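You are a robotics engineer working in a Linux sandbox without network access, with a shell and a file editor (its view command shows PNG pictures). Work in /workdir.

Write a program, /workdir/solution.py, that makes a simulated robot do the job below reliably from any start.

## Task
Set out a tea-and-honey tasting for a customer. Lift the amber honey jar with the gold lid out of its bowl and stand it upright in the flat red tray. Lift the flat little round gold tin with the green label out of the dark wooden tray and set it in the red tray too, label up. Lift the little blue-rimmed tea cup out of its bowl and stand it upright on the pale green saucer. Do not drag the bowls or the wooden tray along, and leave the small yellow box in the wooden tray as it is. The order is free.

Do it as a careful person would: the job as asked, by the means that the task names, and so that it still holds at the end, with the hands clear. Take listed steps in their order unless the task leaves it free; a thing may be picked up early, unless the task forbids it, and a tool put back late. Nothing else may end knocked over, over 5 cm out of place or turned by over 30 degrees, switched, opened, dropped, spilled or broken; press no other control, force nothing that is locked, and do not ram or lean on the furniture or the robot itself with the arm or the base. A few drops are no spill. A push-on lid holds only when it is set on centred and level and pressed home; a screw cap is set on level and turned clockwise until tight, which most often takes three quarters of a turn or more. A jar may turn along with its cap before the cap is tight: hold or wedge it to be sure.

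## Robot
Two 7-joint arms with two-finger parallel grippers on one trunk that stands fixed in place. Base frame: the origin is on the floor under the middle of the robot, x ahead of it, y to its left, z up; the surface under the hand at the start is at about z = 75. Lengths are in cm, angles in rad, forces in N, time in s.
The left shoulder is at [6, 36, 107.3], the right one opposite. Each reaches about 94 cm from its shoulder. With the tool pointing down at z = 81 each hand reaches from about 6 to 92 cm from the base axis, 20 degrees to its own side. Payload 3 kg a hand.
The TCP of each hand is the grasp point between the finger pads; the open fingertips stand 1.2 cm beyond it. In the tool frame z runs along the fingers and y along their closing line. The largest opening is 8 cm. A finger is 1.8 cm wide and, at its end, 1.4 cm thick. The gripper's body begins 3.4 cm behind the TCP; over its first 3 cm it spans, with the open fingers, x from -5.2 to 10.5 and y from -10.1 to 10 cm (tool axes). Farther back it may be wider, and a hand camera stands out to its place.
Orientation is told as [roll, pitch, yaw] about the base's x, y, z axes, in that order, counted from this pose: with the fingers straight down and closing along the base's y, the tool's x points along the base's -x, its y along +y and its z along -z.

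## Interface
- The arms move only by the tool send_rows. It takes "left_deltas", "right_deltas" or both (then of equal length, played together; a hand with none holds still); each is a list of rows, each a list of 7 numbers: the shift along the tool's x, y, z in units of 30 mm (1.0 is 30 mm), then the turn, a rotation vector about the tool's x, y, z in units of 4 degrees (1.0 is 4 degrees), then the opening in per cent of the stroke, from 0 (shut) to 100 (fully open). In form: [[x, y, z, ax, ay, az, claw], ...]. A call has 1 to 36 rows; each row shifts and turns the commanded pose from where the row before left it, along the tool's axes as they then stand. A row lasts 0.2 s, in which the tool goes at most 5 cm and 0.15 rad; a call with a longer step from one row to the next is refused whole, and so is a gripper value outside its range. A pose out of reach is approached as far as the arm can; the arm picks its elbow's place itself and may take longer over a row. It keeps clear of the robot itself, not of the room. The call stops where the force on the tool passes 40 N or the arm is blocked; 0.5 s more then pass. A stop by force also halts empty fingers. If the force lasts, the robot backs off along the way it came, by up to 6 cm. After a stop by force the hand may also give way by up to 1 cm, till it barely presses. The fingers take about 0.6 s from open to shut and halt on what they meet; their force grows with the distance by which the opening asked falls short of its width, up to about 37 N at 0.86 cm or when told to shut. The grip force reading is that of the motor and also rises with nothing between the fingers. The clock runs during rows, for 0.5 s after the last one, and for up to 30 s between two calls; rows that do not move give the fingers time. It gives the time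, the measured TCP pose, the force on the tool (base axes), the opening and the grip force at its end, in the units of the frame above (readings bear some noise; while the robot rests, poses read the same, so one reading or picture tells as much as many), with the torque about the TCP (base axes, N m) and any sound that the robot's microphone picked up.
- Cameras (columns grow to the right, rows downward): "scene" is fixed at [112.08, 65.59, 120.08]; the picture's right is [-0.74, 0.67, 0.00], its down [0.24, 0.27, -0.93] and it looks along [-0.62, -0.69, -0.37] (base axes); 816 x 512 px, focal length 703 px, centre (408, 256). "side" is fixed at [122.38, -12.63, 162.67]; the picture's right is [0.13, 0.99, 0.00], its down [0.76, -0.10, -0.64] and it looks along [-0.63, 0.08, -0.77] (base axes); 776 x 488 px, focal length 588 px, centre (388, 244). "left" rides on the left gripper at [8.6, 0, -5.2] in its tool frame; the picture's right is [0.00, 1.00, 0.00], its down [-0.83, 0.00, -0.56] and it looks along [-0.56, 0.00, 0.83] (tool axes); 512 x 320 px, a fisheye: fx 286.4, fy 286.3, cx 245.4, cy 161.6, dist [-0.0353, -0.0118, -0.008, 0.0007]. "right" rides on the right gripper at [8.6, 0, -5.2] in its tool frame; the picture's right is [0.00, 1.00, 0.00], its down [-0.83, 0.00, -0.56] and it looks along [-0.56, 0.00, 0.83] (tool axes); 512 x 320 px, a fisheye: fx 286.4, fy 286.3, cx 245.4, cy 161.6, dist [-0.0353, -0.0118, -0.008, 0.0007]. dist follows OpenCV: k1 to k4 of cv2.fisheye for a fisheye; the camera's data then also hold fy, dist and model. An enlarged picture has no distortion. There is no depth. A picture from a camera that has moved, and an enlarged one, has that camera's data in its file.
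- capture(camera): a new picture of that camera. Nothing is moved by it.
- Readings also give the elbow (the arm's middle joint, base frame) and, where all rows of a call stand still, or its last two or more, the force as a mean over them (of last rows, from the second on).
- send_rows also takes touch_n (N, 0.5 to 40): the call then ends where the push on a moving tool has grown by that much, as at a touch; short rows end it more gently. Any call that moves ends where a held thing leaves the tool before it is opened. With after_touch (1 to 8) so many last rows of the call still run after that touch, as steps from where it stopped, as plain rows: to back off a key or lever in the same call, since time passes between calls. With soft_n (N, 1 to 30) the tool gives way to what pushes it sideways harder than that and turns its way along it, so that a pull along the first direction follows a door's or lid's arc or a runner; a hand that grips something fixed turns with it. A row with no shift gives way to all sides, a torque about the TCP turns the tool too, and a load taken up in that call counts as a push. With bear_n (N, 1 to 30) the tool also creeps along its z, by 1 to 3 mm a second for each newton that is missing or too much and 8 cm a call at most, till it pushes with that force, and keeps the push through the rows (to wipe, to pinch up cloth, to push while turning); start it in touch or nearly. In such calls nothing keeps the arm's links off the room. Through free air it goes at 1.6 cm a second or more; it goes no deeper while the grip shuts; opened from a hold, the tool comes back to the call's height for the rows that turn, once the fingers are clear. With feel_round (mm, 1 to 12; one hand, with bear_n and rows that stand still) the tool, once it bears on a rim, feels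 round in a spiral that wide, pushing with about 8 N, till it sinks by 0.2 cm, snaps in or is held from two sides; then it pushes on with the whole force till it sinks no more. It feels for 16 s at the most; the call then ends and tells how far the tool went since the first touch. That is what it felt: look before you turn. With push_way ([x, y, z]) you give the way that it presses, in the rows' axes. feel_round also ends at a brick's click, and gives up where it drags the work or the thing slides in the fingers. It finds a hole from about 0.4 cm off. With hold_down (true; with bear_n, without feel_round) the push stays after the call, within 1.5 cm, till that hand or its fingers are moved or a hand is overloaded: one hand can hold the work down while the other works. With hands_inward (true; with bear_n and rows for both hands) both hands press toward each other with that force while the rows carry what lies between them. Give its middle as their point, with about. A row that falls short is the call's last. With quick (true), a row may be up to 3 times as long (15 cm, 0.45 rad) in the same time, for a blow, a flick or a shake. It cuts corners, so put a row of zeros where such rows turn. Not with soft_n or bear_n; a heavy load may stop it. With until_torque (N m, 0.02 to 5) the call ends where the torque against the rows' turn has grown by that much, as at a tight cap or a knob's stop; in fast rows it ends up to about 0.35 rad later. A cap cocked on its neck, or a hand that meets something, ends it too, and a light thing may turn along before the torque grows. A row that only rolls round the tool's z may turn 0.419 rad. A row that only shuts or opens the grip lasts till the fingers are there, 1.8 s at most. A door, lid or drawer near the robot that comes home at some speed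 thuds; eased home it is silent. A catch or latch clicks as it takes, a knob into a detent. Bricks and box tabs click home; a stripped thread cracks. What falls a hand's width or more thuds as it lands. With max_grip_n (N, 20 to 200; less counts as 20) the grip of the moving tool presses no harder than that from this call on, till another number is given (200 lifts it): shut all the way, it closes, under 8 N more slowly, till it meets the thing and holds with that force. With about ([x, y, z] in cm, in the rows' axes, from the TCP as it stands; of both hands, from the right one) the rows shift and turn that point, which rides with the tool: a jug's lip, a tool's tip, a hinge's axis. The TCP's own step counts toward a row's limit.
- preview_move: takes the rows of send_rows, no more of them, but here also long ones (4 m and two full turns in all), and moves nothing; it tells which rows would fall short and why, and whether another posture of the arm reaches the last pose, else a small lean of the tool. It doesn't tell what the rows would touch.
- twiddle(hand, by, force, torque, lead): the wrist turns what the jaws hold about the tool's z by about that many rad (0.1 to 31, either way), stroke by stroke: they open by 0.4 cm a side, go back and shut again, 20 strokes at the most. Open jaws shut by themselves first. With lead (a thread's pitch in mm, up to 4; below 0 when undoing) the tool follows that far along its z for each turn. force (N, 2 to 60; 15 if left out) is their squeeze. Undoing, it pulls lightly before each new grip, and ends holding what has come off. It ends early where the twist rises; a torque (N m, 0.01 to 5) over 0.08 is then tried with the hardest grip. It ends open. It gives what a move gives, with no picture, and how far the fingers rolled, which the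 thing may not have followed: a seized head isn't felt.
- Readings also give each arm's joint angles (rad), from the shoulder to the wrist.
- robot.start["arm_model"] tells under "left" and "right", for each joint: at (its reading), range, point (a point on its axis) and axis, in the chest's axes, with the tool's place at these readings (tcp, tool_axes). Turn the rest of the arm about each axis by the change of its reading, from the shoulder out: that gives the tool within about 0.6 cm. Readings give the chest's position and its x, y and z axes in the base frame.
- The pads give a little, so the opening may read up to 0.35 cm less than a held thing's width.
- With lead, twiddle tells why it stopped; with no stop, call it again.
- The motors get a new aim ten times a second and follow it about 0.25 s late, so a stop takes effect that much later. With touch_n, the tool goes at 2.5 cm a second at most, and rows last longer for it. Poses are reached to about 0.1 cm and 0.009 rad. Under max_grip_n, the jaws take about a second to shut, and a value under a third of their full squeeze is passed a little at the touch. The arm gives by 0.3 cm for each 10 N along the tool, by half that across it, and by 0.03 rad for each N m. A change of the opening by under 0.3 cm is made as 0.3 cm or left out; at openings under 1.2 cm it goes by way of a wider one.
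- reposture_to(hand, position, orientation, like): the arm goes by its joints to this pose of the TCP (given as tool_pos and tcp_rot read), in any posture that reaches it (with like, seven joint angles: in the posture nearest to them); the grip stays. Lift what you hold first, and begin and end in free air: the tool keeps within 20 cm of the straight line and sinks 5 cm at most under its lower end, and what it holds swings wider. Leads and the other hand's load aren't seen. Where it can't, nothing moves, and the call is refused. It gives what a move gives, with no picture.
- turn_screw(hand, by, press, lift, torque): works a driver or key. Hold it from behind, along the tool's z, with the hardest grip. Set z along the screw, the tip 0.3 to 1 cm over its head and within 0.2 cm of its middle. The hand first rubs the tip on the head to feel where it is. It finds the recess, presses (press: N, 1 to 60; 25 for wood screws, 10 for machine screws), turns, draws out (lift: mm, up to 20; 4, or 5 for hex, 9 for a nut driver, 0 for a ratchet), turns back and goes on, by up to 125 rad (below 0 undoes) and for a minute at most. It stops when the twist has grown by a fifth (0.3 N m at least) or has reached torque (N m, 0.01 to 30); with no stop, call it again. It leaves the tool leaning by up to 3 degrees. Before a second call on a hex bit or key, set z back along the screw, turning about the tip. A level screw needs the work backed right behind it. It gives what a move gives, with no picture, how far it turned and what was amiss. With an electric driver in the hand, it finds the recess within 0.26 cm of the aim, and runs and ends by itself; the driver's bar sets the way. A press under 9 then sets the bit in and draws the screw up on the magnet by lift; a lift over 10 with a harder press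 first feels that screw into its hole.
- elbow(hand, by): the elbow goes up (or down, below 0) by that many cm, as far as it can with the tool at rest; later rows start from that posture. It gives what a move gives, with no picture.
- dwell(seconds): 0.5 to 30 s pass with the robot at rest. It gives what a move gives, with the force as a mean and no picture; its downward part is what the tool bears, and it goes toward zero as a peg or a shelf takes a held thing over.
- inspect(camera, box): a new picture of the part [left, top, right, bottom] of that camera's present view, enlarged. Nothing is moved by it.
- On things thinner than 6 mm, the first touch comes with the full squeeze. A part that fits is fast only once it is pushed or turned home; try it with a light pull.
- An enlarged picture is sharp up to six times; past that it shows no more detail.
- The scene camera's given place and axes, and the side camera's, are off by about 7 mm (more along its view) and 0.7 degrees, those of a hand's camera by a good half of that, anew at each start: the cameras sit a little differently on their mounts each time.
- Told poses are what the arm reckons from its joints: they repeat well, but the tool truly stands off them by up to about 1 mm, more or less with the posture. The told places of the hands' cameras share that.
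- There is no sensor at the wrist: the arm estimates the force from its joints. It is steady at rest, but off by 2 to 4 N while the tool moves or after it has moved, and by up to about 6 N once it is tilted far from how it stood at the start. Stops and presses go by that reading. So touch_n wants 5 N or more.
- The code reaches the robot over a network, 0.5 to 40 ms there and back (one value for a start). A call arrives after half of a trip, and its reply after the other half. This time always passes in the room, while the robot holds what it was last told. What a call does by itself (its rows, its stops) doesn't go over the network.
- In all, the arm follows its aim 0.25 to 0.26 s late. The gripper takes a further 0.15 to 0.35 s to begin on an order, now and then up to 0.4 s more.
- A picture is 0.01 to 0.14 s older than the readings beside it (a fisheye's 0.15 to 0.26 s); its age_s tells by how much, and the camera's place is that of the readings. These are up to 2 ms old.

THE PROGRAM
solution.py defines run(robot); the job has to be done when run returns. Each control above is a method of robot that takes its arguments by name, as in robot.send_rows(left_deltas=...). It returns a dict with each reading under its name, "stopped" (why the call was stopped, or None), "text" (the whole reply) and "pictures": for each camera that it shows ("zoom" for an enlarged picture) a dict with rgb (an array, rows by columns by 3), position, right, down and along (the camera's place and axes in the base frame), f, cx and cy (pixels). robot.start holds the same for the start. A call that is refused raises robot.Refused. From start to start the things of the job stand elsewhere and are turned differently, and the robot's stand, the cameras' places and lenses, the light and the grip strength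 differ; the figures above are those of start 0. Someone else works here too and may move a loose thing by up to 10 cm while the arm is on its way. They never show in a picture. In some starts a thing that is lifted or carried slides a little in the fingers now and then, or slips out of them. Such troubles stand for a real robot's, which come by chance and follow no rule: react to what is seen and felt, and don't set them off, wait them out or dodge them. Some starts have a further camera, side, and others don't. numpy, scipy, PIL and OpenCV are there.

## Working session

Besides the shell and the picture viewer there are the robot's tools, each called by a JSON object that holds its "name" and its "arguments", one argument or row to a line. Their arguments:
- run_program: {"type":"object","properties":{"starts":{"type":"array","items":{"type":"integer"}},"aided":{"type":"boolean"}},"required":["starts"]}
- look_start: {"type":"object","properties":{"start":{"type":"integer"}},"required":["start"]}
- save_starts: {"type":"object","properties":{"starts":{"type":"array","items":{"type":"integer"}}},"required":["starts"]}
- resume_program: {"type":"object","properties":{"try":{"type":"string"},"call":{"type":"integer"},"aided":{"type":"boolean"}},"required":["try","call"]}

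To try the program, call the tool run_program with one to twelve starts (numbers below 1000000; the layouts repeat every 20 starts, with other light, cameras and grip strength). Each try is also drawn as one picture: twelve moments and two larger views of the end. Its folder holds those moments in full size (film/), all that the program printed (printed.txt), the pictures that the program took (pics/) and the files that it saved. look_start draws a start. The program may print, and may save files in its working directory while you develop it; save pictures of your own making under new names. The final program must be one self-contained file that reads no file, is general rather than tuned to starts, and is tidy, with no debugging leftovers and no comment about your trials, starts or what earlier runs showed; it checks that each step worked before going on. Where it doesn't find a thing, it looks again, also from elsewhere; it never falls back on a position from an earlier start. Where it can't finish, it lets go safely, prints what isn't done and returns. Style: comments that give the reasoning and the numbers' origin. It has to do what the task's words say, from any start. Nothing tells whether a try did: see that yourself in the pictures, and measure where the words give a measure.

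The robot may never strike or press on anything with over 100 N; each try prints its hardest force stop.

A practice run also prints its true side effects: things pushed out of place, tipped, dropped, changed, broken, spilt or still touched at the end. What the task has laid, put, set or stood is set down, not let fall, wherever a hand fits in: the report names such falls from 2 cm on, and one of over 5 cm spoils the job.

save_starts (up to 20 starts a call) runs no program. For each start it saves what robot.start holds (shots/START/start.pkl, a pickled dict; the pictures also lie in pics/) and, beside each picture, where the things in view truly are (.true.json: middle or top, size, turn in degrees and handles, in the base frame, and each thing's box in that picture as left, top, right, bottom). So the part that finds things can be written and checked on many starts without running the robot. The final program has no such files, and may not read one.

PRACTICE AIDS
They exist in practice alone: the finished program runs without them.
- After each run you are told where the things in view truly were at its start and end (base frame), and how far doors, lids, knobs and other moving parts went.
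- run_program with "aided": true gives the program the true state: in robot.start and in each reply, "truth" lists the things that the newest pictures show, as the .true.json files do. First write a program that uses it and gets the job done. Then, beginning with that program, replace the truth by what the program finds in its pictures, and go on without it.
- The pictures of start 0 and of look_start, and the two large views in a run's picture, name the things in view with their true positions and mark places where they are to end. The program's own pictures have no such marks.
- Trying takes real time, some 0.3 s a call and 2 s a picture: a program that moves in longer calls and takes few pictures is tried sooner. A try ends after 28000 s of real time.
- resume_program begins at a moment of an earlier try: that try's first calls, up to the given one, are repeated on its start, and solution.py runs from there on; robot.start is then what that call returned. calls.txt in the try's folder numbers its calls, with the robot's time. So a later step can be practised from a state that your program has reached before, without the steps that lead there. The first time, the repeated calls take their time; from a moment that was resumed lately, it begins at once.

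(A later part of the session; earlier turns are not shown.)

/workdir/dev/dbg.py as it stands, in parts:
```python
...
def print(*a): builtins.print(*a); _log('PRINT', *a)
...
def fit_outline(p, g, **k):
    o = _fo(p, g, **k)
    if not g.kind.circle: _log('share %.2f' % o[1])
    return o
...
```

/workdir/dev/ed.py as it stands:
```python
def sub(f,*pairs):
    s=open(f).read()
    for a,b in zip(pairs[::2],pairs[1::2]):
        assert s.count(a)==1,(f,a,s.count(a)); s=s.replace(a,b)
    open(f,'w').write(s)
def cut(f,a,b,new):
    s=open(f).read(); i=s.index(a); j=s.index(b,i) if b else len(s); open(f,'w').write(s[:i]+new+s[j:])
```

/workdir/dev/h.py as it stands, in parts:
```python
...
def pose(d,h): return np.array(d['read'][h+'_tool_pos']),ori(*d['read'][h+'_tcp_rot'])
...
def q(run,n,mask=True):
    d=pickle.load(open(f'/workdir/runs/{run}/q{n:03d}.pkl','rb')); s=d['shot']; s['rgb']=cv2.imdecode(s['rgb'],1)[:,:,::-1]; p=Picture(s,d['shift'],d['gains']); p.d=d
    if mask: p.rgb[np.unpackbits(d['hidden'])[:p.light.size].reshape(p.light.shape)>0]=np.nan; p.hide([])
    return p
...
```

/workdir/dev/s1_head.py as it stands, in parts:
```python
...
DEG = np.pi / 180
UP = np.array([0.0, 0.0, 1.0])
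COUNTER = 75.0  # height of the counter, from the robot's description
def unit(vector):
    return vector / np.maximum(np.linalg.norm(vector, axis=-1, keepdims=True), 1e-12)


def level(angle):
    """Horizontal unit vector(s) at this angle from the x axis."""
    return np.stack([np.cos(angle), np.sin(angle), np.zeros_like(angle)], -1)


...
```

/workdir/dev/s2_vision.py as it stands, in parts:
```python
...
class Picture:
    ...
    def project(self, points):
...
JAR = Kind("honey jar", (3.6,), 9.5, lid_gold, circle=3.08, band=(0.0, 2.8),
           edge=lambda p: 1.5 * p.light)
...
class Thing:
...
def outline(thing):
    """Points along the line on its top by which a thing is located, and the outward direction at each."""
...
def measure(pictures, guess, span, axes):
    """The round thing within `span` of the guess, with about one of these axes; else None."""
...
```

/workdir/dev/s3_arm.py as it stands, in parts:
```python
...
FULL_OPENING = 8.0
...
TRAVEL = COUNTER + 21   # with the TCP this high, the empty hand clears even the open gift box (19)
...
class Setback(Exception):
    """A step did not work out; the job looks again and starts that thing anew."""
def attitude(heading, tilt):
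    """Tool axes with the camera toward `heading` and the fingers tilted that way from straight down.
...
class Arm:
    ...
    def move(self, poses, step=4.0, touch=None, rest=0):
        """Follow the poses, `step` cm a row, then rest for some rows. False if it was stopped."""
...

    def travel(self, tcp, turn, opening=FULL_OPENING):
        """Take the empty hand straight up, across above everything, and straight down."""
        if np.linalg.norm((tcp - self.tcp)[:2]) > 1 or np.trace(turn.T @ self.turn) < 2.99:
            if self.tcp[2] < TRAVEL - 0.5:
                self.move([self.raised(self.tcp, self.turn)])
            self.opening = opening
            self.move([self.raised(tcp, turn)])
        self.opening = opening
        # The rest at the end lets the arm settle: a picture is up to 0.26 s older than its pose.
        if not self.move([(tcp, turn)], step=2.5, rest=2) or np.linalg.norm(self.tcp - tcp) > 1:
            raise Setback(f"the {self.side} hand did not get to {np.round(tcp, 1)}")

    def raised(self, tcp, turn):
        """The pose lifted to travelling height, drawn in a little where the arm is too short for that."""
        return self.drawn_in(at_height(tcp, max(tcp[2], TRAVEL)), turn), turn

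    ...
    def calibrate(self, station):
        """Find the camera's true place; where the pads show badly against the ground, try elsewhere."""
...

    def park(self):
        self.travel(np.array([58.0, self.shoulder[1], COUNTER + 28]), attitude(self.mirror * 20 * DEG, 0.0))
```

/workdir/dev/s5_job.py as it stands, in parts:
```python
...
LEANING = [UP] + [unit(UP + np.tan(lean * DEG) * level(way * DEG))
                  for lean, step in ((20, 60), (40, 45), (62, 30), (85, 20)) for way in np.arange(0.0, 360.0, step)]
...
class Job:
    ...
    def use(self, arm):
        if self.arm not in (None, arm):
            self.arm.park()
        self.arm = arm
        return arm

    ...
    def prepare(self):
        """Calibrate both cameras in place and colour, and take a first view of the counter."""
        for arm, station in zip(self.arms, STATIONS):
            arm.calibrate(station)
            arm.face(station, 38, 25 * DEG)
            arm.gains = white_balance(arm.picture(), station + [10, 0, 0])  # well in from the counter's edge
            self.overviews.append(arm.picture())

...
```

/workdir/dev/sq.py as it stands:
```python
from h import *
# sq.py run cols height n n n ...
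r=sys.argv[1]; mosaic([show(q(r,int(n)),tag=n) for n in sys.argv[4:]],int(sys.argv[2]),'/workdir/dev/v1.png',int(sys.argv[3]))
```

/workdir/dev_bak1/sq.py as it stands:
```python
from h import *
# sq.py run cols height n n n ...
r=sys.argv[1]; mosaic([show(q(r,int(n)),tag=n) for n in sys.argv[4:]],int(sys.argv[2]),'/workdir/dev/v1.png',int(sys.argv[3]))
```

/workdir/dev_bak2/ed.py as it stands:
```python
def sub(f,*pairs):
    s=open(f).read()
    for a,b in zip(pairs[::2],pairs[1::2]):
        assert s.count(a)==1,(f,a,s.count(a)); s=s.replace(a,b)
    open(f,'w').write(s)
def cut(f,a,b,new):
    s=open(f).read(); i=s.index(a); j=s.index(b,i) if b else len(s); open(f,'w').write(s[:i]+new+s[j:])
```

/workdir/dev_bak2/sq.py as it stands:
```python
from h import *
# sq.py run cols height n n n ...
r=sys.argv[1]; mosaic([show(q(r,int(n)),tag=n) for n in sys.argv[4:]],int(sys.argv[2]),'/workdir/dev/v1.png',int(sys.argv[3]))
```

{"name": "run_program", "arguments": {
  "starts": [1,4,12,17,33,34,35,36],
  "aided": true
}}

```text
start 1: the program ran to its end; ended at 202 s after 148 calls; force stops 0; side effects: none; picture: runs/021_start1/film.png
truly, at the start (base frame, cm): honey jar middle [74.0, 39.3, 81.6], turned -90.0 degrees; void card tray bed top [74.0, 0.0, 75.4], turned -90.0 degrees; sample tea tin middle [70.0, 22.3, 76.9], turned -90.0 degrees; tea cup middle [71.0, -20.7, 77.8], turned -90.0 degrees; saucer middle [70.6, -54.7, 75.6], turned -80.0 degrees; tea sample box middle [77.3, 22.3, 77.6], turned -90.0 degrees; tea bowl middle [71.0, -20.7, 77.9], turned -90.0 degrees; tin tray middle [74.0, 22.3, 76.5], turned -90.0 degrees; void card tray middle [74.0, 0.0, 75.6], turned -90.0 degrees; weighing bowl middle [95.0, -36.0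, 77.6], turned -90.0 degrees
truly, at the end (base frame, cm): honey jar middle [74.2, 5.3, 80.1], turned -121.0 degrees; void card tray bed top [74.0, 0.0, 75.4], turned -90.0 degrees; sample tea tin middle [74.2, -3.0, 76.9], turned -111.0 degrees; tea cup middle [70.8, -54.5, 78.3], turned -117.0 degrees; saucer middle [70.6, -54.7, 75.6], turned -80.0 degrees; tea sample box middle [77.3, 22.3, 77.6], turned -90.0 degrees; tea bowl middle [74.0, 39.4, 77.9], turned -90.0 degrees; tea bowl middle [71.0, -20.7, 77.9], turned -90.0 degrees; tin tray middle [74.0, 22.3, 76.5], turned -90.0 degrees; tea box sleeve middle [92.0, 40.0, 75.1], turned -92.0 degrees; open gift box front flap middle [96.2, 17.0, 91.2], turned to 100.0 degrees (shut 0.0, open 170.0)
truly, parts that move: open gift box front flap turns from 0 (shut) to 170 (open) degrees: 100 at the start, 100 to 100 on the way, 100 at the end; open gift box rear flap turns from 0 (shut) to 170 (open) degrees: 100 at the start, 100 to 100 on the way, 100 at the end; air conditioner remote minus key slides from 0 (shut) to 2 (open) mm: -0 at the start, -0 to -0 on the way, -0 at the end; air conditioner remote plus key slides from 0 (shut) to 2 (open) mm: -0 at the start, -0 to -0 on the way, -0 at the end; air conditioner remote power key slides from 0 (shut) to 2 (open) mm: -0 at the start, -0 to -0 on the way, -0 at the end; tea scale tare key slides from 0 (shut) to 2 (open) mm: -0 at the start, -0 to -0 on the way, -0 at the end

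start 4: the program ran to its end; ended at 205 s after 147 calls; force stops 0; side effects: none; picture: runs/021_start4/film.png
truly, at the start (base frame, cm): honey jar middle [74.0, 29.3, 81.6], turned -90.0 degrees; void card tray bed top [74.0, -10.0, 75.4], turned -90.0 degrees; sample tea tin middle [70.0, 12.3, 76.9], turned -90.0 degrees; tea cup middle [71.0, -30.7, 77.8], turned -90.0 degrees; saucer middle [69.4, -67.7, 75.6], turned -7.0 degrees; tea sample box middle [77.3, 12.3, 77.6], turned -90.0 degrees; tea bowl middle [71.0, -30.7, 77.9], turned -90.0 degrees; tin tray middle [74.0, 12.3, 76.5], turned -90.0 degrees; void card tray middle [74.0, -10.0, 75.6], turned -90.0 degrees; tea bowl middle [74.0, 29.3, 77.9], turned -90.0 degrees
truly, at the end (base frame, cm): honey jar middle [74.3, -4.6, 80.1], turned -119.0 degrees; void card tray bed top [74.0, -10.0, 75.4], turned -90.0 degrees; sample tea tin middle [74.2, -12.8, 76.9], turned -110.0 degrees; tea cup middle [69.5, -67.8, 78.3], turned -118.0 degrees; saucer middle [69.4, -67.7, 75.6], turned -7.0 degrees; tea sample box middle [77.3, 12.3, 77.6], turned -90.0 degrees; tea bowl middle [71.0, -30.7, 77.9], turned -90.0 degrees; tea bowl middle [74.0, 29.3, 77.9], turned -90.0 degrees; tin tray middle [74.0, 12.3, 76.5], turned -90.0 degrees; void card tray middle [74.0, -10.0, 75.6], turned -90.0 degrees; tea box sleeve middle [92.0, 30.0, 75.1], turned -92.0 degrees
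truly, parts that move: open gift box front flap turns from 0 (shut) to 170 (open) degrees: 100 at the start, 100 to 100 on the way, 100 at the end; open gift box rear flap turns from 0 (shut) to 170 (open) degrees: 100 at the start, 100 to 100 on the way, 100 at the end; air conditioner remote minus key slides from 0 (shut) to 2 (open) mm: -0 at the start, -0 to -0 on the way, -0 at the end; air conditioner remote plus key slides from 0 (shut) to 2 (open) mm: -0 at the start, -0 to -0 on the way, -0 at the end; air conditioner remote power key slides from 0 (shut) to 2 (open) mm: -0 at the start, -0 to -0 on the way, -0 at the end; tea scale tare key slides from 0 (shut) to 2 (open) mm: -0 at the start, -0 to -0 on the way, -0 at the end

start 12: the program ran to its end; ended at 200 s after 147 calls; force stops 0; side effects: none; picture: runs/021_start12/film.png
truly, at the start (base frame, cm): honey jar middle [74.0, 34.4, 81.6], turned -90.0 degrees; void card tray bed top [74.0, -5.0, 75.4], turned -90.0 degrees; sample tea tin middle [70.0, 17.3, 76.9], turned -90.0 degrees; tea cup middle [71.0, -25.6, 77.8], turned -90.0 degrees; saucer middle [71.4, -60.3, 75.6], turned -74.0 degrees; tea sample box middle [77.3, 17.3, 77.6], turned -90.0 degrees; tea bowl middle [71.0, -25.6, 77.9], turned -90.0 degrees; tin tray middle [74.0, 17.3, 76.5], turned -90.0 degrees; tea bowl middle [74.0, 34.4, 77.9], turned -90.0 degrees; void card tray middle [74.0, -5.0, 75.6], turned -90.0 degrees
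truly, at the end (base frame, cm): honey jar middle [74.1, 0.3, 80.1], turned -120.0 degrees; void card tray bed top [74.0, -5.0, 75.4], turned -90.0 degrees; sample tea tin middle [74.1, -8.0, 76.9], turned -111.0 degrees; tea cup middle [71.6, -60.1, 78.3], turned -117.0 degrees; saucer middle [71.4, -60.3, 75.6], turned -74.0 degrees; tea sample box middle [77.3, 17.3, 77.6], turned -90.0 degrees; tea bowl middle [74.0, 34.4, 77.9], turned -90.0 degrees; tea bowl middle [71.0, -25.6, 77.9], turned -90.0 degrees; tin tray middle [74.0, 17.3, 76.5], turned -90.0 degrees; tea box sleeve middle [92.0, 35.0, 75.1], turned -92.0 degrees; void card tray middle [74.0, -5.0, 75.6], turned -90.0 degrees
truly, parts that move: open gift box front flap turns from 0 (shut) to 170 (open) degrees: 100 at the start, 100 to 100 on the way, 100 at the end; open gift box rear flap turns from 0 (shut) to 170 (open) degrees: 100 at the start, 100 to 100 on the way, 100 at the end; air conditioner remote minus key slides from 0 (shut) to 2 (open) mm: -0 at the start, -0 to -0 on the way, -0 at the end; air conditioner remote plus key slides from 0 (shut) to 2 (open) mm: -0 at the start, -0 to -0 on the way, -0 at the end; air conditioner remote power key slides from 0 (shut) to 2 (open) mm: -0 at the start, -0 to -0 on the way, -0 at the end; tea scale tare key slides from 0 (shut) to 2 (open) mm: -0 at the start, -0 to -0 on the way, -0 at the end

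start 17: the program ran to its end; ended at 198 s after 145 calls; force stops 0; side effects: none; picture: runs/021_start17/film.png
truly, at the start (base frame, cm): honey jar middle [74.0, 34.3, 81.6], turned -90.0 degrees; void card tray bed top [74.0, -5.0, 75.4], turned -90.0 degrees; sample tea tin middle [70.0, 17.3, 76.9], turned -90.0 degrees; tea cup middle [71.0, -25.7, 77.8], turned -90.0 degrees; saucer middle [66.7, -47.8, 75.6], turned -3.0 degrees; tea sample box middle [77.3, 17.3, 77.6], turned -90.0 degrees; tea bowl middle [71.0, -25.7, 77.9], turned -90.0 degrees; tin tray middle [74.0, 17.3, 76.5], turned -90.0 degrees; tea bowl middle [74.0, 34.3, 77.9], turned -90.0 degrees; void card tray middle [74.0, -5.0, 75.6], turned -90.0 degrees
truly, at the end (base frame, cm): honey jar middle [74.3, 0.3, 80.1], turned -120.0 degrees; void card tray bed top [74.0, -5.0, 75.4], turned -90.0 degrees; sample tea tin middle [74.1, -8.0, 76.9], turned -111.0 degrees; tea cup middle [66.8, -47.8, 78.3], turned -108.0 degrees; saucer middle [66.7, -47.8, 75.6], turned -3.0 degrees; tea sample box middle [77.3, 17.3, 77.6], turned -90.0 degrees; tea bowl middle [74.0, 34.3, 77.9], turned -90.0 degrees; tea bowl middle [71.0, -25.7, 77.9], turned -90.0 degrees; tin tray middle [74.0, 17.3, 76.5], turned -90.0 degrees; tea box sleeve middle [92.0, 35.0, 75.1], turned -92.0 degrees; void card tray middle [74.0, -5.0, 75.6], turned -90.0 degrees
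truly, parts that move: open gift box front flap turns from 0 (shut) to 170 (open) degrees: 100 at the start, 100 to 100 on the way, 100 at the end; open gift box rear flap turns from 0 (shut) to 170 (open) degrees: 100 at the start, 100 to 100 on the way, 100 at the end; air conditioner remote minus key slides from 0 (shut) to 2 (open) mm: -0 at the start, -0 to -0 on the way, -0 at the end; air conditioner remote plus key slides from 0 (shut) to 2 (open) mm: -0 at the start, -0 to -0 on the way, -0 at the end; air conditioner remote power key slides from 0 (shut) to 2 (open) mm: -0 at the start, -0 to -0 on the way, -0 at the end; tea scale tare key slides from 0 (shut) to 2 (open) mm: -0 at the start, -0 to -0 on the way, -0 at the end

start 33: the program ran to its end; ended at 203 s after 147 calls; force stops 0; side effects: none; picture: runs/021_start33/film.png
truly, at the start (base frame, cm): honey jar middle [74.0, 29.3, 81.6], turned -90.0 degrees; void card tray bed top [74.0, -10.0, 75.4], turned -90.0 degrees; sample tea tin middle [70.0, 12.3, 76.9], turned -90.0 degrees; tea cup middle [71.0, -30.7, 77.8], turned -90.0 degrees; saucer middle [74.5, -59.4, 75.6], turned 35.0 degrees; tea sample box middle [77.3, 12.3, 77.6], turned -90.0 degrees; tea bowl middle [71.0, -30.7, 77.9], turned -90.0 degrees; tin tray middle [74.0, 12.3, 76.5], turned -90.0 degrees; tea bowl middle [74.0, 29.3, 77.9], turned -90.0 degrees; void card tray middle [74.0, -10.0, 75.6], turned -90.0 degrees; open gift box front flap middle [96.2, 7.0, 91.2], turned to 100.0 degrees (shut 0.0, open 170.0)
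truly, at the end (base frame, cm): honey jar middle [74.1, -4.8, 80.1], turned -119.0 degrees; void card tray bed top [74.0, -10.0, 75.4], turned -90.0 degrees; sample tea tin middle [74.1, -13.1, 76.9], turned -110.0 degrees; tea cup middle [74.6, -59.4, 78.3], turned -110.0 degrees; saucer middle [74.5, -59.4, 75.6], turned 35.0 degrees; tea sample box middle [77.3, 12.3, 77.6], turned -90.0 degrees; tea bowl middle [71.0, -30.7, 77.9], turned -90.0 degrees; tea bowl middle [74.0, 29.4, 77.9], turned -90.0 degrees; tin tray middle [74.0, 12.3, 76.5], turned -90.0 degrees; void card tray middle [74.0, -10.0, 75.6], turned -90.0 degrees; tea box sleeve middle [92.0, 30.0, 75.1], turned -92.0 degrees
truly, parts that move: open gift box front flap turns from 0 (shut) to 170 (open) degrees: 100 at the start, 100 to 100 on the way, 100 at the end; open gift box rear flap turns from 0 (shut) to 170 (open) degrees: 100 at the start, 100 to 100 on the way, 100 at the end; air conditioner remote minus key slides from 0 (shut) to 2 (open) mm: -0 at the start, -0 to -0 on the way, -0 at the end; air conditioner remote plus key slides from 0 (shut) to 2 (open) mm: -0 at the start, -0 to -0 on the way, -0 at the end; air conditioner remote power key slides from 0 (shut) to 2 (open) mm: -0 at the start, -0 to -0 on the way, -0 at the end; tea scale tare key slides from 0 (shut) to 2 (open) mm: -0 at the start, -0 to -0 on the way, -0 at the end

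start 34: the program ran to its end; ended at 286 s after 192 calls; force stops 0; side effects: none; picture: runs/021_start34/film.png
truly, at the start (base frame, cm): honey jar middle [74.0, 39.3, 81.6], turned -90.0 degrees; void card tray bed top [74.0, 0.0, 75.4], turned -90.0 degrees; sample tea tin middle [70.0, 22.3, 76.9], turned -90.0 degrees; tea cup middle [71.0, -20.7, 77.8], turned -90.0 degrees; saucer middle [76.4, -56.7, 75.6], turned -72.0 degrees; tea sample box middle [77.3, 22.3, 77.6], turned -90.0 degrees; tea bowl middle [71.0, -20.7, 77.9], turned -90.0 degrees
truly, at the end (base frame, cm): honey jar middle [74.2, 5.3, 80.1], turned -127.0 degrees; void card tray bed top [74.0, 0.0, 75.4], turned -90.0 degrees; sample tea tin middle [74.3, -3.0, 76.9], turned -111.0 degrees; tea cup middle [76.5, -56.6, 78.3], turned -118.0 degrees; saucer middle [76.4, -56.7, 75.6], turned -72.0 degrees; tea sample box middle [77.3, 22.3, 77.6], turned -90.0 degrees; tea bowl middle [74.0, 39.4, 77.9], turned -91.0 degrees; tea bowl middle [71.0, -20.7, 77.9], turned -90.0 degrees; tin tray middle [74.0, 22.3, 76.5], turned -90.0 degrees; tea box sleeve middle [92.0, 40.0, 75.1], turned -92.0 degrees; open gift box front flap middle [96.2, 17.0, 91.2], turned to 100.0 degrees (shut 0.0, open 170.0)
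truly, parts that move: open gift box front flap turns from 0 (shut) to 170 (open) degrees: 100 at the start, 100 to 100 on the way, 100 at the end; open gift box rear flap turns from 0 (shut) to 170 (open) degrees: 100 at the start, 100 to 100 on the way, 100 at the end; air conditioner remote minus key slides from 0 (shut) to 2 (open) mm: -0 at the start, -0 to -0 on the way, -0 at the end; air conditioner remote plus key slides from 0 (shut) to 2 (open) mm: -0 at the start, -0 to -0 on the way, -0 at the end; air conditioner remote power key slides from 0 (shut) to 2 (open) mm: -0 at the start, -0 to -0 on the way, -0 at the end; tea scale tare key slides from 0 (shut) to 2 (open) mm: -0 at the start, -0 to -0 on the way, -0 at the end
Looking again, as the honey jar is not in the fingers.
Looking again, as the honey jar is not in the fingers.

start 35: the program ran to its end; ended at 254 s after 190 calls; force stops 0; side effects: none; picture: runs/021_start35/film.png
truly, at the start (base frame, cm): honey jar middle [74.0, 34.3, 81.6], turned -90.0 degrees; void card tray bed top [74.0, -5.0, 75.4], turned -90.0 degrees; sample tea tin middle [70.0, 17.3, 76.9], turned -90.0 degrees; tea cup middle [71.0, -25.7, 77.8], turned -90.0 degrees; saucer middle [73.0, -56.9, 75.6], turned 28.0 degrees; tea sample box middle [77.3, 17.3, 77.6], turned -90.0 degrees; tea bowl middle [71.0, -25.7, 77.9], turned -90.0 degrees; tin tray middle [74.0, 17.3, 76.5], turned -90.0 degrees; tea bowl middle [74.0, 34.3, 77.9], turned -90.0 degrees; void card tray middle [74.0, -5.0, 75.6], turned -90.0 degrees
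truly, at the end (base frame, cm): honey jar middle [74.2, 0.2, 80.1], turned -125.0 degrees; void card tray bed top [74.0, -5.0, 75.4], turned -90.0 degrees; sample tea tin middle [74.8, -8.4, 76.9], turned -111.0 degrees; tea cup middle [72.8, -56.7, 78.3], turned -113.0 degrees; saucer middle [73.0, -56.9, 75.6], turned 28.0 degrees; tea sample box middle [77.3, 17.4, 77.6], turned -90.0 degrees; tea bowl middle [74.0, 34.4, 77.9], turned -90.0 degrees; tea bowl middle [71.0, -25.7, 77.9], turned -90.0 degrees; tin tray middle [74.0, 17.4, 76.5], turned -90.0 degrees; tea box sleeve middle [92.0, 35.0, 75.1], turned -92.0 degrees; void card tray middle [74.0, -5.0, 75.6], turned -90.0 degrees
truly, parts that move: open gift box front flap turns from 0 (shut) to 170 (open) degrees: 100 at the start, 100 to 100 on the way, 100 at the end; open gift box rear flap turns from 0 (shut) to 170 (open) degrees: 100 at the start, 100 to 100 on the way, 100 at the end; air conditioner remote minus key slides from 0 (shut) to 2 (open) mm: -0 at the start, -0 to -0 on the way, -0 at the end; air conditioner remote plus key slides from 0 (shut) to 2 (open) mm: -0 at the start, -0 to -0 on the way, -0 at the end; air conditioner remote power key slides from 0 (shut) to 2 (open) mm: -0 at the start, -0 to -0 on the way, -0 at the end; tea scale tare key slides from 0 (shut) to 2 (open) mm: -0 at the start, -0 to -0 on the way, -0 at the end
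Looking again, as the tea tin does not show where it was.

start 36: the program ran to its end; ended at 568 s after 345 calls; force stops 1, the hardest at 47 N; side effects: none; picture: runs/021_start36/film.png
truly, at the start (base frame, cm): honey jar middle [74.0, 34.3, 81.6], turned -90.0 degrees; void card tray bed top [74.0, -5.0, 75.4], turned -90.0 degrees; sample tea tin middle [70.0, 17.3, 76.9], turned -90.0 degrees; tea cup middle [71.0, -25.7, 77.8], turned -90.0 degrees; saucer middle [75.4, -60.6, 75.6], turned -31.0 degrees; tea sample box middle [77.3, 17.3, 77.6], turned -90.0 degrees; tea bowl middle [71.0, -25.7, 77.9], turned -90.0 degrees; tea bowl middle [74.0, 34.3, 77.9], turned -90.0 degrees; tin tray middle [74.0, 17.3, 76.5], turned -90.0 degrees; void card tray middle [74.0, -5.0, 75.6], turned -90.0 degrees; open gift box front flap middle [96.2, 12.0, 91.2], turned to 100.0 degrees (shut 0.0, open 170.0); tea box sleeve middle [92.0, 35.0, 75.1], turned -92.0 degrees
truly, at the end (base frame, cm): honey jar middle [73.1, 0.1, 80.1], turned -132.0 degrees; void card tray bed top [74.0, -5.0, 75.4], turned -90.0 degrees; sample tea tin middle [74.0, -8.2, 76.9], turned -111.0 degrees; tea cup middle [75.6, -60.5, 78.3], turned -115.0 degrees; saucer middle [75.4, -60.6, 75.6], turned -31.0 degrees; tea sample box middle [78.2, 17.5, 77.6], turned -90.0 degrees; tea bowl middle [74.0, 34.3, 77.9], turned -90.0 degrees; tea bowl middle [71.0, -25.7, 77.9], turned -90.0 degrees; tin tray middle [74.4, 17.4, 76.5], turned -90.0 degrees; tea box sleeve middle [92.0, 35.0, 75.1], turned -92.0 degrees; void card tray middle [74.0, -5.0, 75.6], turned -90.0 degrees
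truly, parts that move: open gift box front flap turns from 0 (shut) to 170 (open) degrees: 100 at the start, 100 to 100 on the way, 100 at the end; open gift box rear flap turns from 0 (shut) to 170 (open) degrees: 100 at the start, 100 to 100 on the way, 100 at the end; air conditioner remote minus key slides from 0 (shut) to 2 (open) mm: -0 at the start, -0 to -0 on the way, -0 at the end; air conditioner remote plus key slides from 0 (shut) to 2 (open) mm: -0 at the start, -0 to -0 on the way, -0 at the end; air conditioner remote power key slides from 0 (shut) to 2 (open) mm: -0 at the start, -0 to -0 on the way, -0 at the end; tea scale tare key slides from 0 (shut) to 2 (open) mm: -0 at the start, -0 to -0 on the way, -0 at the end
Looking again, as the honey jar is not in the fingers.
Looking again, as the hand met something on its way in to the honey jar.
Looking again, as the honey jar does not show where it was.
Looking again, as the honey jar does not show where it was.
Looking again, as the honey jar does not show where it was.
Looking again, as the honey jar does not show where it was.
Looking again, as the honey jar does not show where it was.
Looking again, as the honey jar does not show where it was.
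```

```bash
cd /workdir; sed -n '/settle honey jar/,$p' runs/021_start36/log.txt | grep -v "find_patch\|^share\|examine_flat\|hints\|^let_go" | awk '!/^ +[lr] t/ || /STOP|touch/' | sed 's/  */ /g' | cut -c1-175 | head -105
```

```text
(no output)
```

```bash
cd /workdir; sed -n '/settle *honey jar/,$p' runs/021_start36/log.txt | grep -v "find_patch\|^share\|examine_flat\|hints\|^let_go\|pic [0-9]* $" | awk '!/^ +[lr] t/ || /STOP|touch/' | sed 's/  */ /g; s/<[^>]*> ->/->/; s/ yaw 0//' | cut -c1-175 | head -80
```

```text
settle honey jar
 pic 21 zoom
examine_round -> <honey jar [74.21 34.17 86.54] lean 0@0> (1.9s)
plan -> [left G(5 d2.79 o8.0 a0.0) [74.21 34.17 83.75] R(h2 t5) ax0 red tray] (0.2s)
 pic 26 zoom
approach -> [-0.04 0.12 0. ] (0.2s)
 l t 103.4 n 13 [74.21, 34.27, 83.76] F [1.2, -0.4, 1.3] w 8.02 g 0.0 q6 0.64 touch 
carry [74.21 -0.06 82.11] R(h-28 t5)
 T jar [74.0, 34.3, 87.3] tilt 0 z [82.5, 92.1] yaw -90.0
sag pic27 -> -0.10 (0.0s)
 T jar [68.5, 25.3, 87.3] tilt 1 z [82.5, 92.1] yaw -99.0
sag pic28 -> -0.10 (0.0s)
 T jar [70.8, 15.9, 81.1] tilt 32 z [74.5, 87.7] yaw -113.0
 T box [78.2, 17.5, 77.6] tilt 0 z [75.4, 79.9] yaw -90.0
 T wood [74.4, 17.4, 76.5] tilt 0 z [75.0, 78.0] yaw -90.0
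PRINT Looking again, as the honey jar is not in the fingers.
 pic 30 zoom
 pic 31 zoom
examine_round -> <honey jar [73.07 15.82 84.46] lean 17@-143> (4.4s)
plan -> [left G(5 d2.79 o8.0 a0.0) [73.72 16.31 81.8 ] R(h-15 t20) ax17 red tray] (0.3s)
 pic 33 zoom
approach -> [ 0.01 -0.21 0. ] (0.2s)
 l t 149.5 n 13 [73.3, 15.66, 84.1] F [-1.2, -1.5, 2.5] w 8.02 g 0.1 q6 0.57 touch stopped in row 9 (left hand): the force on the tool changed by as much as was asked; the c
 l t 151.5 n 7 [73.23, 15.68, 84.09] F [0.4, -0.6, 1.1] w 8.02 g 0.0 q6 0.56 touch stopped in row 4 (left hand): the force on the tool changed by as much as was asked; the c
PRINT Looking again, as the hand met something on its way in to the honey jar.
 pic 35 zoom
 pic 36 zoom
examine_round -> <honey jar [73.37 15.06 85.81] lean 36@-2> (4.8s)
plan -> [left G(15 d2.31 o8.0 a0.0) [72.03 15.1 83.93] R(h-14 t21) ax36 red tray] (0.1s)
 pic 38 zoom
PRINT Looking again, as the honey jar does not show where it was.
 pic 40 zoom
 pic 41 zoom
examine_round -> <honey jar [73.3 15.14 85.61] lean 34@-4> (4.7s)
plan -> [left G(15 d2.31 o8.0 a0.0) [72. 15.23 83.7 ] R(h-13 t20) ax34 red tray] (0.1s)
 pic 43 zoom
PRINT Looking again, as the honey jar does not show where it was.
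 pic 45 zoom
 pic 46 zoom
examine_round -> <honey jar [73.37 14.95 85.94] lean 35@0> (4.6s)
plan -> [left G(15 d2.31 o8.0 a0.0) [72.03 14.94 84.05] R(h-14 t21) ax35 red tray] (0.1s)
 pic 48 zoom
PRINT Looking again, as the honey jar does not show where it was.
 pic 50 zoom
 pic 51 zoom
examine_round -> <honey jar [73.35 14.87 86. ] lean 35@-1> (4.7s)
plan -> [left G(15 d2.31 o8.0 a0.0) [72.03 14.88 84.1 ] R(h-14 t21) ax35 red tray] (0.1s)
 pic 53 zoom
PRINT Looking again, as the honey jar does not show where it was.
 pic 55 zoom
 pic 56 zoom
examine_round -> <honey jar [73.35 14.85 86. ] lean 35@-2> (4.3s)
plan -> [left G(15 d2.31 o8.0 a0.0) [72.02 14.88 84.11] R(h-14 t21) ax35 red tray] (0.1s)
 pic 58 zoom
PRINT Looking again, as the honey jar does not show where it was.
 pic 60 zoom
 pic 61 zoom
examine_round -> <honey jar [73.39 15.06 85.83] lean 35@1> (5.1s)
plan -> [left G(15 d2.31 o8.0 a0.0) [72.07 15.04 83.93] R(h-14 t21) ax35 red tray] (0.1s)
 pic 63 zoom
PRINT Looking again, as the honey jar does not show where it was.
settle tea cup
 pic 65 zoom
examine_round -> <tea cup [ 71.23 -25.49 79.96] lean 0@0> (1.9s)
plan -> [right G(10 d0.48 o1.3 a0.2) [ 71.02 -25.51 79.52] R(h5 t10) ax0 saucer] (0.6s)
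 pic 66 zoom
approach -> [-0.14 -0.13 0. ] (0.2s)
 r t 404.1 n 7 [70.9, -25.56, 79.54] F [0.7, -1.3, -1.0] w 1.29 g 0.0 q6 0.38 touch 
carry [ 75.51 -60.4 80.02] R(h-19 t10)
 T cup [71.0, -25.6, 84.3] tilt 0 z [82.2, 86.5] yaw -90.0
 T cup [66.7, -35.0, 84.4] tilt 0 z [82.2, 86.6] yaw -97.0
 T cup [68.0, -45.2, 78.4] tilt 0 z [76.2, 80.5] yaw -105.0
 T cup [70.1, -53.7, 79.7] tilt 0 z [77.5, 81.8] yaw -111.0
 T cup [75.6, -60.5, 79.7] tilt 0 z [77.5, 81.9] yaw -115.0
lower <saucer [ 75.7 -60.47 76.2 ] lean 0@0>
 r t 424.3 n 15 [75.54, -60.45, 80.05] F [0.1, -1.0, -0.7] w 2.2 g 0.1 q6 0.57 touch stopped in row 13 (right hand): the force on the tool changed by as much as was asked; the
 T cup [75.6, -60.5, 78.3] tilt 0 z [76.2, 80.5] yaw -115.0
release 
 pic 74 zoom
examine_round -> <tea cup [ 75.9 -60.45 80.51] lean 0@0> (1.8s)
```

```bash
cd /workdir; sed -n '/sag pic28/,/PRINT/p' runs/021_start36/log.txt | cut -c1-260; echo ...; awk '/settle +honey jar/{n++} n==2' runs/021_start36/log.txt | grep -v "find_patch\|^share\|examine_flat\|hints\|^let_go\|pic [0-9]* $" | awk '!/^ +[lr] t/ || /stopped|touch/' | sed 's/  */ /g; s/<[^>]*> ->/->/; s/ yaw 0//' | cut -c1-175 | head -32; cd dev; python sq.py 021_start36 4 260 30 31 33 35 36 38 43 48
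```

```text
sag pic28 <honey jar [68.68 25.35 92.24] lean 1@69 yaw 0> -> -0.10 (0.0s)
    l t 113.1 n 8 [68.67, 16.37, 86.53] F [-1.1, -0.8, 0.5] w 3.34 g 0.1 q6 0.65  stopped in row 8 (left hand): the held thing left the tool; the commanded pose is now the 
      T jar [70.8, 15.9, 81.1] tilt 32 z [74.5, 87.7] yaw -113.0
      T box [78.2, 17.5, 77.6] tilt 0 z [75.4, 79.9] yaw -90.0
      T wood [74.4, 17.4, 76.5] tilt 0 z [75.0, 78.0] yaw -90.0
PRINT Looking again, as the honey jar is not in the fingers.
...
settle honey jar
 pic 78 zoom
 r t 459.3 n 36 [64.59, 17.84, 102.9] F [0.0, -2.5, -1.7] w 8.02 g 0.1 q6 1.24 stopped in row 33 (right hand): the force on the tool passed its limit at 47 N (the readin
 pic 79 zoom
examine_round -> None (5.2s)
 pic 81 zoom
 pic 82 zoom
examine_round -> <honey jar [73.52 15.72 85.29] lean 21@-11> (5.1s)
plan -> [left G(10 d2.54 o8.0 a0.0) [72.63 15.9 82.92] R(h-13 t11) ax21 red tray] (0.4s)
 pic 84 zoom
approach -> [-0.14 0.15 0. ] (0.2s)
 l t 496.6 n 12 [72.52, 16.07, 82.9] F [-0.2, -1.9, 2.2] w 8.02 g 0.1 q6 1.19 touch 
 T jar [70.9, 16.2, 81.1] tilt 33 z [74.4, 87.7] yaw -112.0
carry [74.19 0.61 82.36] R(h-27 t10)
 T jar [70.9, 16.2, 87.6] tilt 33 z [81.0, 94.2] yaw -112.0
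sag pic85 -> None (0.0s)
 T jar [70.0, 7.5, 84.4] tilt 12 z [78.7, 90.2] yaw -126.0
sag pic86 -> 0.35 (0.0s)
 T jar [73.5, 0.8, 82.7] tilt 10 z [77.1, 88.2] yaw -131.0
sag pic87 -> 0.45 (0.0s)
lower <red tray [74.2 -4.64 76.2 ] lean 0@0>
 l t 509.7 n 21 [74.21, 0.56, 83.22] F [-0.4, -0.6, -1.4] w 7.07 g 23.1 q6 0.82 touch stopped in row 20 (left hand): the force on the tool changed by as much as was asked; the
 T jar [73.5, 0.8, 80.6] tilt 9 z [75.1, 86.1] yaw -131.0
sag pic88 -> -0.10 (0.0s)
carry [74.01 -0.07 82.36] R(h-28 t10)
 T jar [73.5, 0.8, 83.1] tilt 9 z [77.6, 88.6] yaw -131.0
sag pic89 -> 0.00 (0.0s)
 T jar [73.3, 0.2, 83.2] tilt 9 z [77.7, 88.7] yaw -131.0
sag pic90 -> -0.05 (0.0s)
lower <red tray [73.92 -5.32 76.2 ] lean 0@0 yaw -1>
 l t 517.7 n 25 [74.12, -0.12, 83.18] F [-0.2, 0.2, -0.9] w 7.07 g 23.2 q6 0.83 touch stopped in row 24 (left hand): the force on the tool changed by as much as was asked; the
 T jar [73.4, 0.1, 80.6] tilt 9 z [75.1, 86.0] yaw -131.0
```

View /workdir/dev/v1.png

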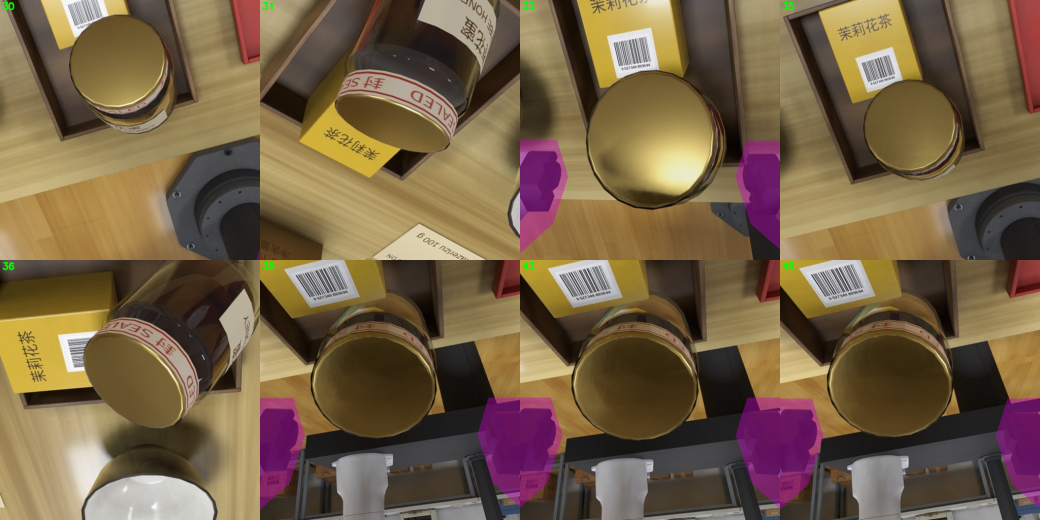

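```bash
cd /workdir; grep -n -B7 -A3 "passed its limit" runs/021_start36/log.txt | cut -c1-200; grep "^    l t" runs/021_start36/log.txt | awk '$3<459' | tail -1 | cut -c1-100; ls runs/021_start36/film; cat dev/t8.py
```

```text
442-    pic 77 
443-find_patch pic77 red tray -> [0.8890749 <red tray [74.09 -4.64 76.2 ] lean 0@0 yaw 0>] (0.2s)
444-share 1.00
445-examine_flat  <red tray [74.21 -4.64 76.2 ] lean 0@0 yaw -0> -> <red tray [74.2  -4.64 76.2 ] lean 0@0 yaw 0> (0.3s)
446-    r t 448.2 n 5 [71.64, 13.92, 103.04] F [1.0, -0.3, -3.2] w 8.02 g 0.0 q6 1.23  
447-    r t 449.3 n 3 [71.78, 13.74, 103.04] F [0.6, -0.9, -2.9] w 8.02 g 0.1 q6 1.20  
448-    pic 78 zoom
449:    r t 459.3 n 36 [64.59, 17.84, 102.9] F [0.0, -2.5, -1.7] w 8.02 g 0.1 q6 1.24  stopped in row 33 (right hand): the force on the tool passed its limit at 47 N (the readin
450-    r t 461.8 n 10 [63.06, 18.74, 102.05] F [2.6, -1.1, -0.3] w 8.02 g 0.0 q6 1.44  
451-    pic 79 zoom
452-examine_round  <honey jar [73.39 15.06 85.83] lean 35@1 yaw 0> -> None (5.2s)
    l t 388.8 n 3 [57.97, 36.05, 103.01] F [0.1, -0.5, 0.3] w 8.02 g 0.1 q6 0.95  
00_0s.png
01_27s.png
02_53s.png
03_76s.png
04_99s.png
05_129s.png
06_184s.png
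07_234s.png
08_299s.png
09_382s.png
10_475s.png
11_568s.png
from h import *
import re
# replay every examine_round of the given runs on its (first) zoom picture, against the logged truth
np.set_printoptions(precision=2,suppress=True,linewidth=200)
K={k.name:k for k in (TIN,JAR,CUP)}; S={TIN:'tin',JAR:'jar',CUP:'cup'}
for r in sys.argv[1:]:
    L=open(f'../runs/{r}/log.txt').read().split('\n'); T={}; out=[]; cnt={}
    for i,l in enumerate(L):
        m=re.match(r' +T (\w+) \[(.*?)\] tilt (\d+) z \[(.*?)\]',l)
        if m: T[m[1]]=np.array(eval(m[2])),int(m[3])
        m=re.match(r'examine_round  <([a-z ]+) \[([^\]]+)\]',l)
        if not m: continue
        k=K[m[1]]; g=Thing(k,np.array(m[2].split(),float)); n=int(L[i-1].split()[1]); c,tl=T[S[k]]
        key=(k,tuple(c)); cnt[key]=cnt.get(key,0)+1
        if cnt[key]>2: continue
        p=q(r,n); o=[]
        for ax in ([UP],LEANING):
            t=measure([p],g,4,ax); o.append('None' if t is None else '%.2f/%.0f'%(np.linalg.norm((t.top+t.foot)/2-c),t.lean/DEG))
        out.append('%s%d(%d) %s'%(S[k],n,tl,o[0] if o[0]==o[1] else ' '.join(o)))
    print(r,' | '.join(out))
```

View /workdir/runs/021_start36/film.png

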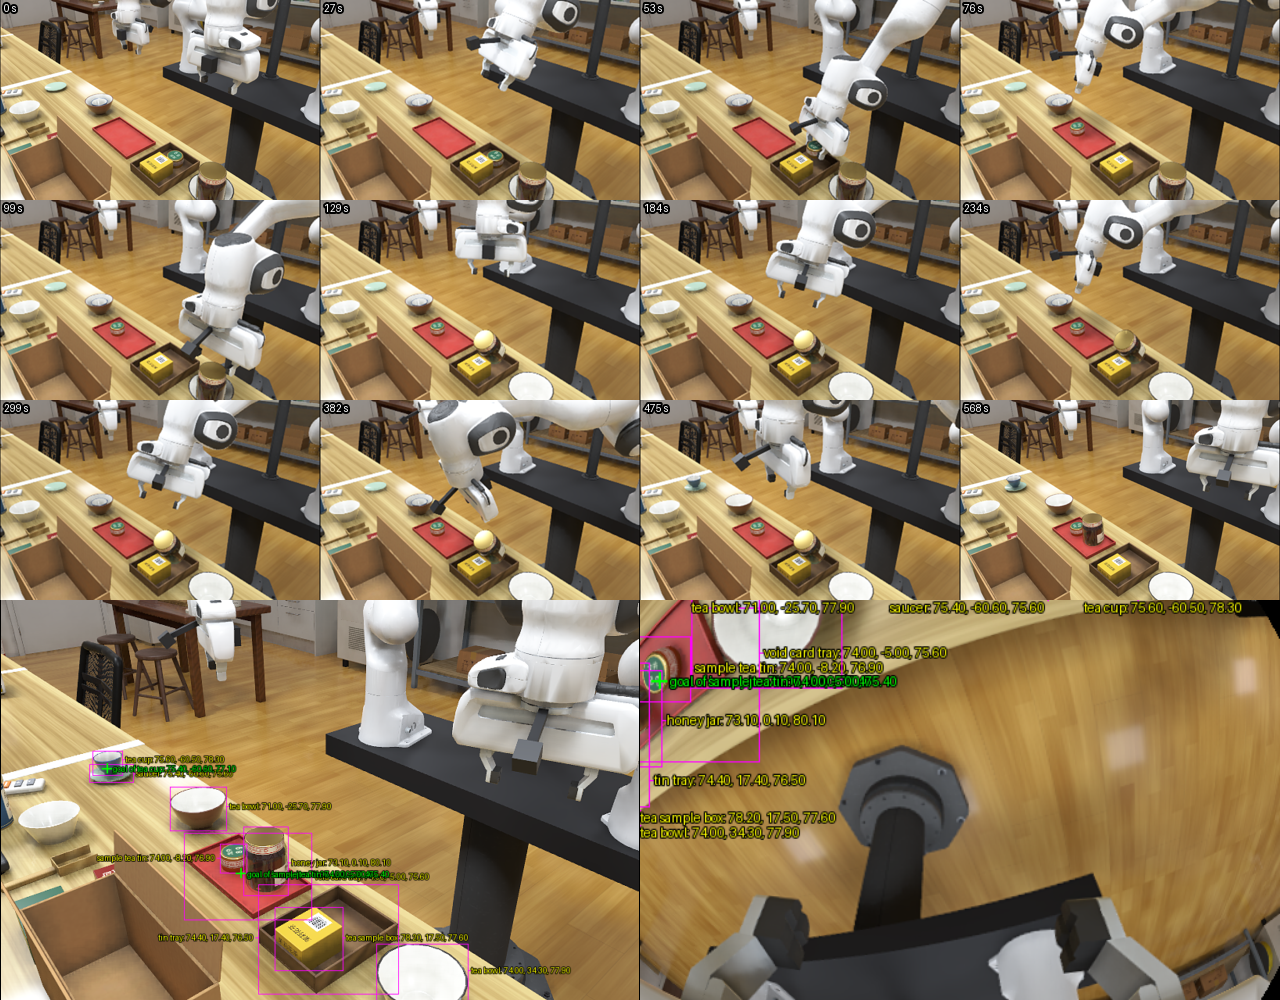

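```bash
cd /workdir/dev; python - <<'E'
from ed import *
cut('s3_arm.py','    def travel(','    def raised(','''    def travel(self, tcp, turn, opening=FULL_OPENING):
        """Take the empty hand straight up, across above everything, and straight down."""
        far = np.linalg.norm((tcp - self.tcp)[:2]) > 1 or np.trace(turn.T @ self.turn) < 2.99
        free = not far or self.tcp[2] > TRAVEL - 0.5 or self.move([self.raised(self.tcp, self.turn)])
        self.opening = opening
        free = free and (not far or self.move([self.raised(tcp, turn)]))
        # The rest at the end lets the arm settle: a picture is up to 0.26 s older than its pose.
        free = free and self.move([(tcp, turn)], step=2.5, rest=2)
        if not free or np.linalg.norm(self.tcp - tcp) > 1:
            raise Setback(f"the {self.side} hand did not get to {np.round(tcp, 1)}")

''')
cut('s3_arm.py','    def park(',None,'''    def park(self):
        """Wait in front of the counter, well to the side of all that the other hand can reach."""
        self.travel(np.array([54.0, 56.0 * self.mirror, COUNTER + 28]), attitude(self.mirror * 25 * DEG, 0.0))


''')
sub('s5_job.py','            arm.calibrate(station)\n','            self.use(arm).calibrate(station)\n')
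E
cat > t12.py <<'E'
from h import *
np.set_printoptions(precision=2,suppress=True,linewidth=200)
F=lambda t:'None' if t is None else '%s %.0f@%.0f c%s'%(t.top,t.lean/DEG,np.arctan2(t.axis[1],t.axis[0])/DEG,(t.top+t.foot)/2)
g=Thing(JAR,np.array([73.3,15.9,85.1])); ims=[]
for n in (30,31,33,35,36,38,81,82):
    p=q('021_start36',n); t=measure([p],g,2,LEANING); ax=unit(UP+np.tan(32*DEG)*level(0.))
    t2,s=fit_outline([p],replace(g,axis=ax),may_lean=True); print(n,p.light.shape,F(t),'|',F(t2),'%.2f'%s); 
    im=p.shot['rgb'][:,:,::-1].copy()
    for tt,col in((t,(0,0,255)),(t2,(0,255,0))):
        if tt is not None:
            for u in p.project(outline(tt)[0]): cv2.circle(im,(int(u[0]),int(u[1])),2,col,-1)
    c=p.project(g.top).astype(int); r=int(p.shot['f']*4.2/np.linalg.norm(g.top-p.place)); ims.append(cv2.resize(cv2.getRectSubPix(im,(2*r,2*r),(float(c[0]),float(c[1]))),(340,340)))
cv2.imwrite('v1.png',np.vstack([np.hstack(ims[:4]),np.hstack(ims[4:])]))
E
python t12.py
```

```text
30 (512, 512) [73.05 15.7  85.47] 16@-143 c[74.13 16.51 80.92] | [73.34 15.76 85.46] 37@1 c[70.5  15.73 81.65] 0.73
31 (512, 512) None | [72.37 14.88 86.92] 34@12 c[69.77 14.34 82.98] 0.44
33 (512, 512) [73.27 15.89 85.01] 29@-2 c[70.97 15.96 80.85] | [73.27 15.89 85.  ] 29@-2 c[70.97 15.97 80.84] 0.83
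35 (512, 512) [73.36 15.62 85.46] 13@-80 c[73.17 16.66 80.83] | [73.59 15.7  85.4 ] 41@-1 c[70.49 15.76 81.81] 0.95
36 (512, 512) [72.69 16.2  84.07] 89@-138 c[76.2 19.4 84. ] | [73.3  15.1  85.85] 34@4 c[70.65 14.9  81.91] 0.53
38 (512, 512) [73.45 15.86 85.08] 32@2 c[70.91 15.78 81.06] | [73.44 15.85 85.08] 32@1 c[70.91 15.79 81.06] 1.00
81 (512, 512) [73.62 15.73 85.33] 24@-10 c[71.73 16.07 80.99] | [73.62 15.73 85.34] 24@-11 c[71.76 16.07 80.99] 0.98
82 (512, 512) [73.44 15.7  85.22] 21@-15 c[71.82 16.12 80.78] | [73.4  15.71 85.22] 19@-12 c[71.91 16.03 80.72] 0.88
```

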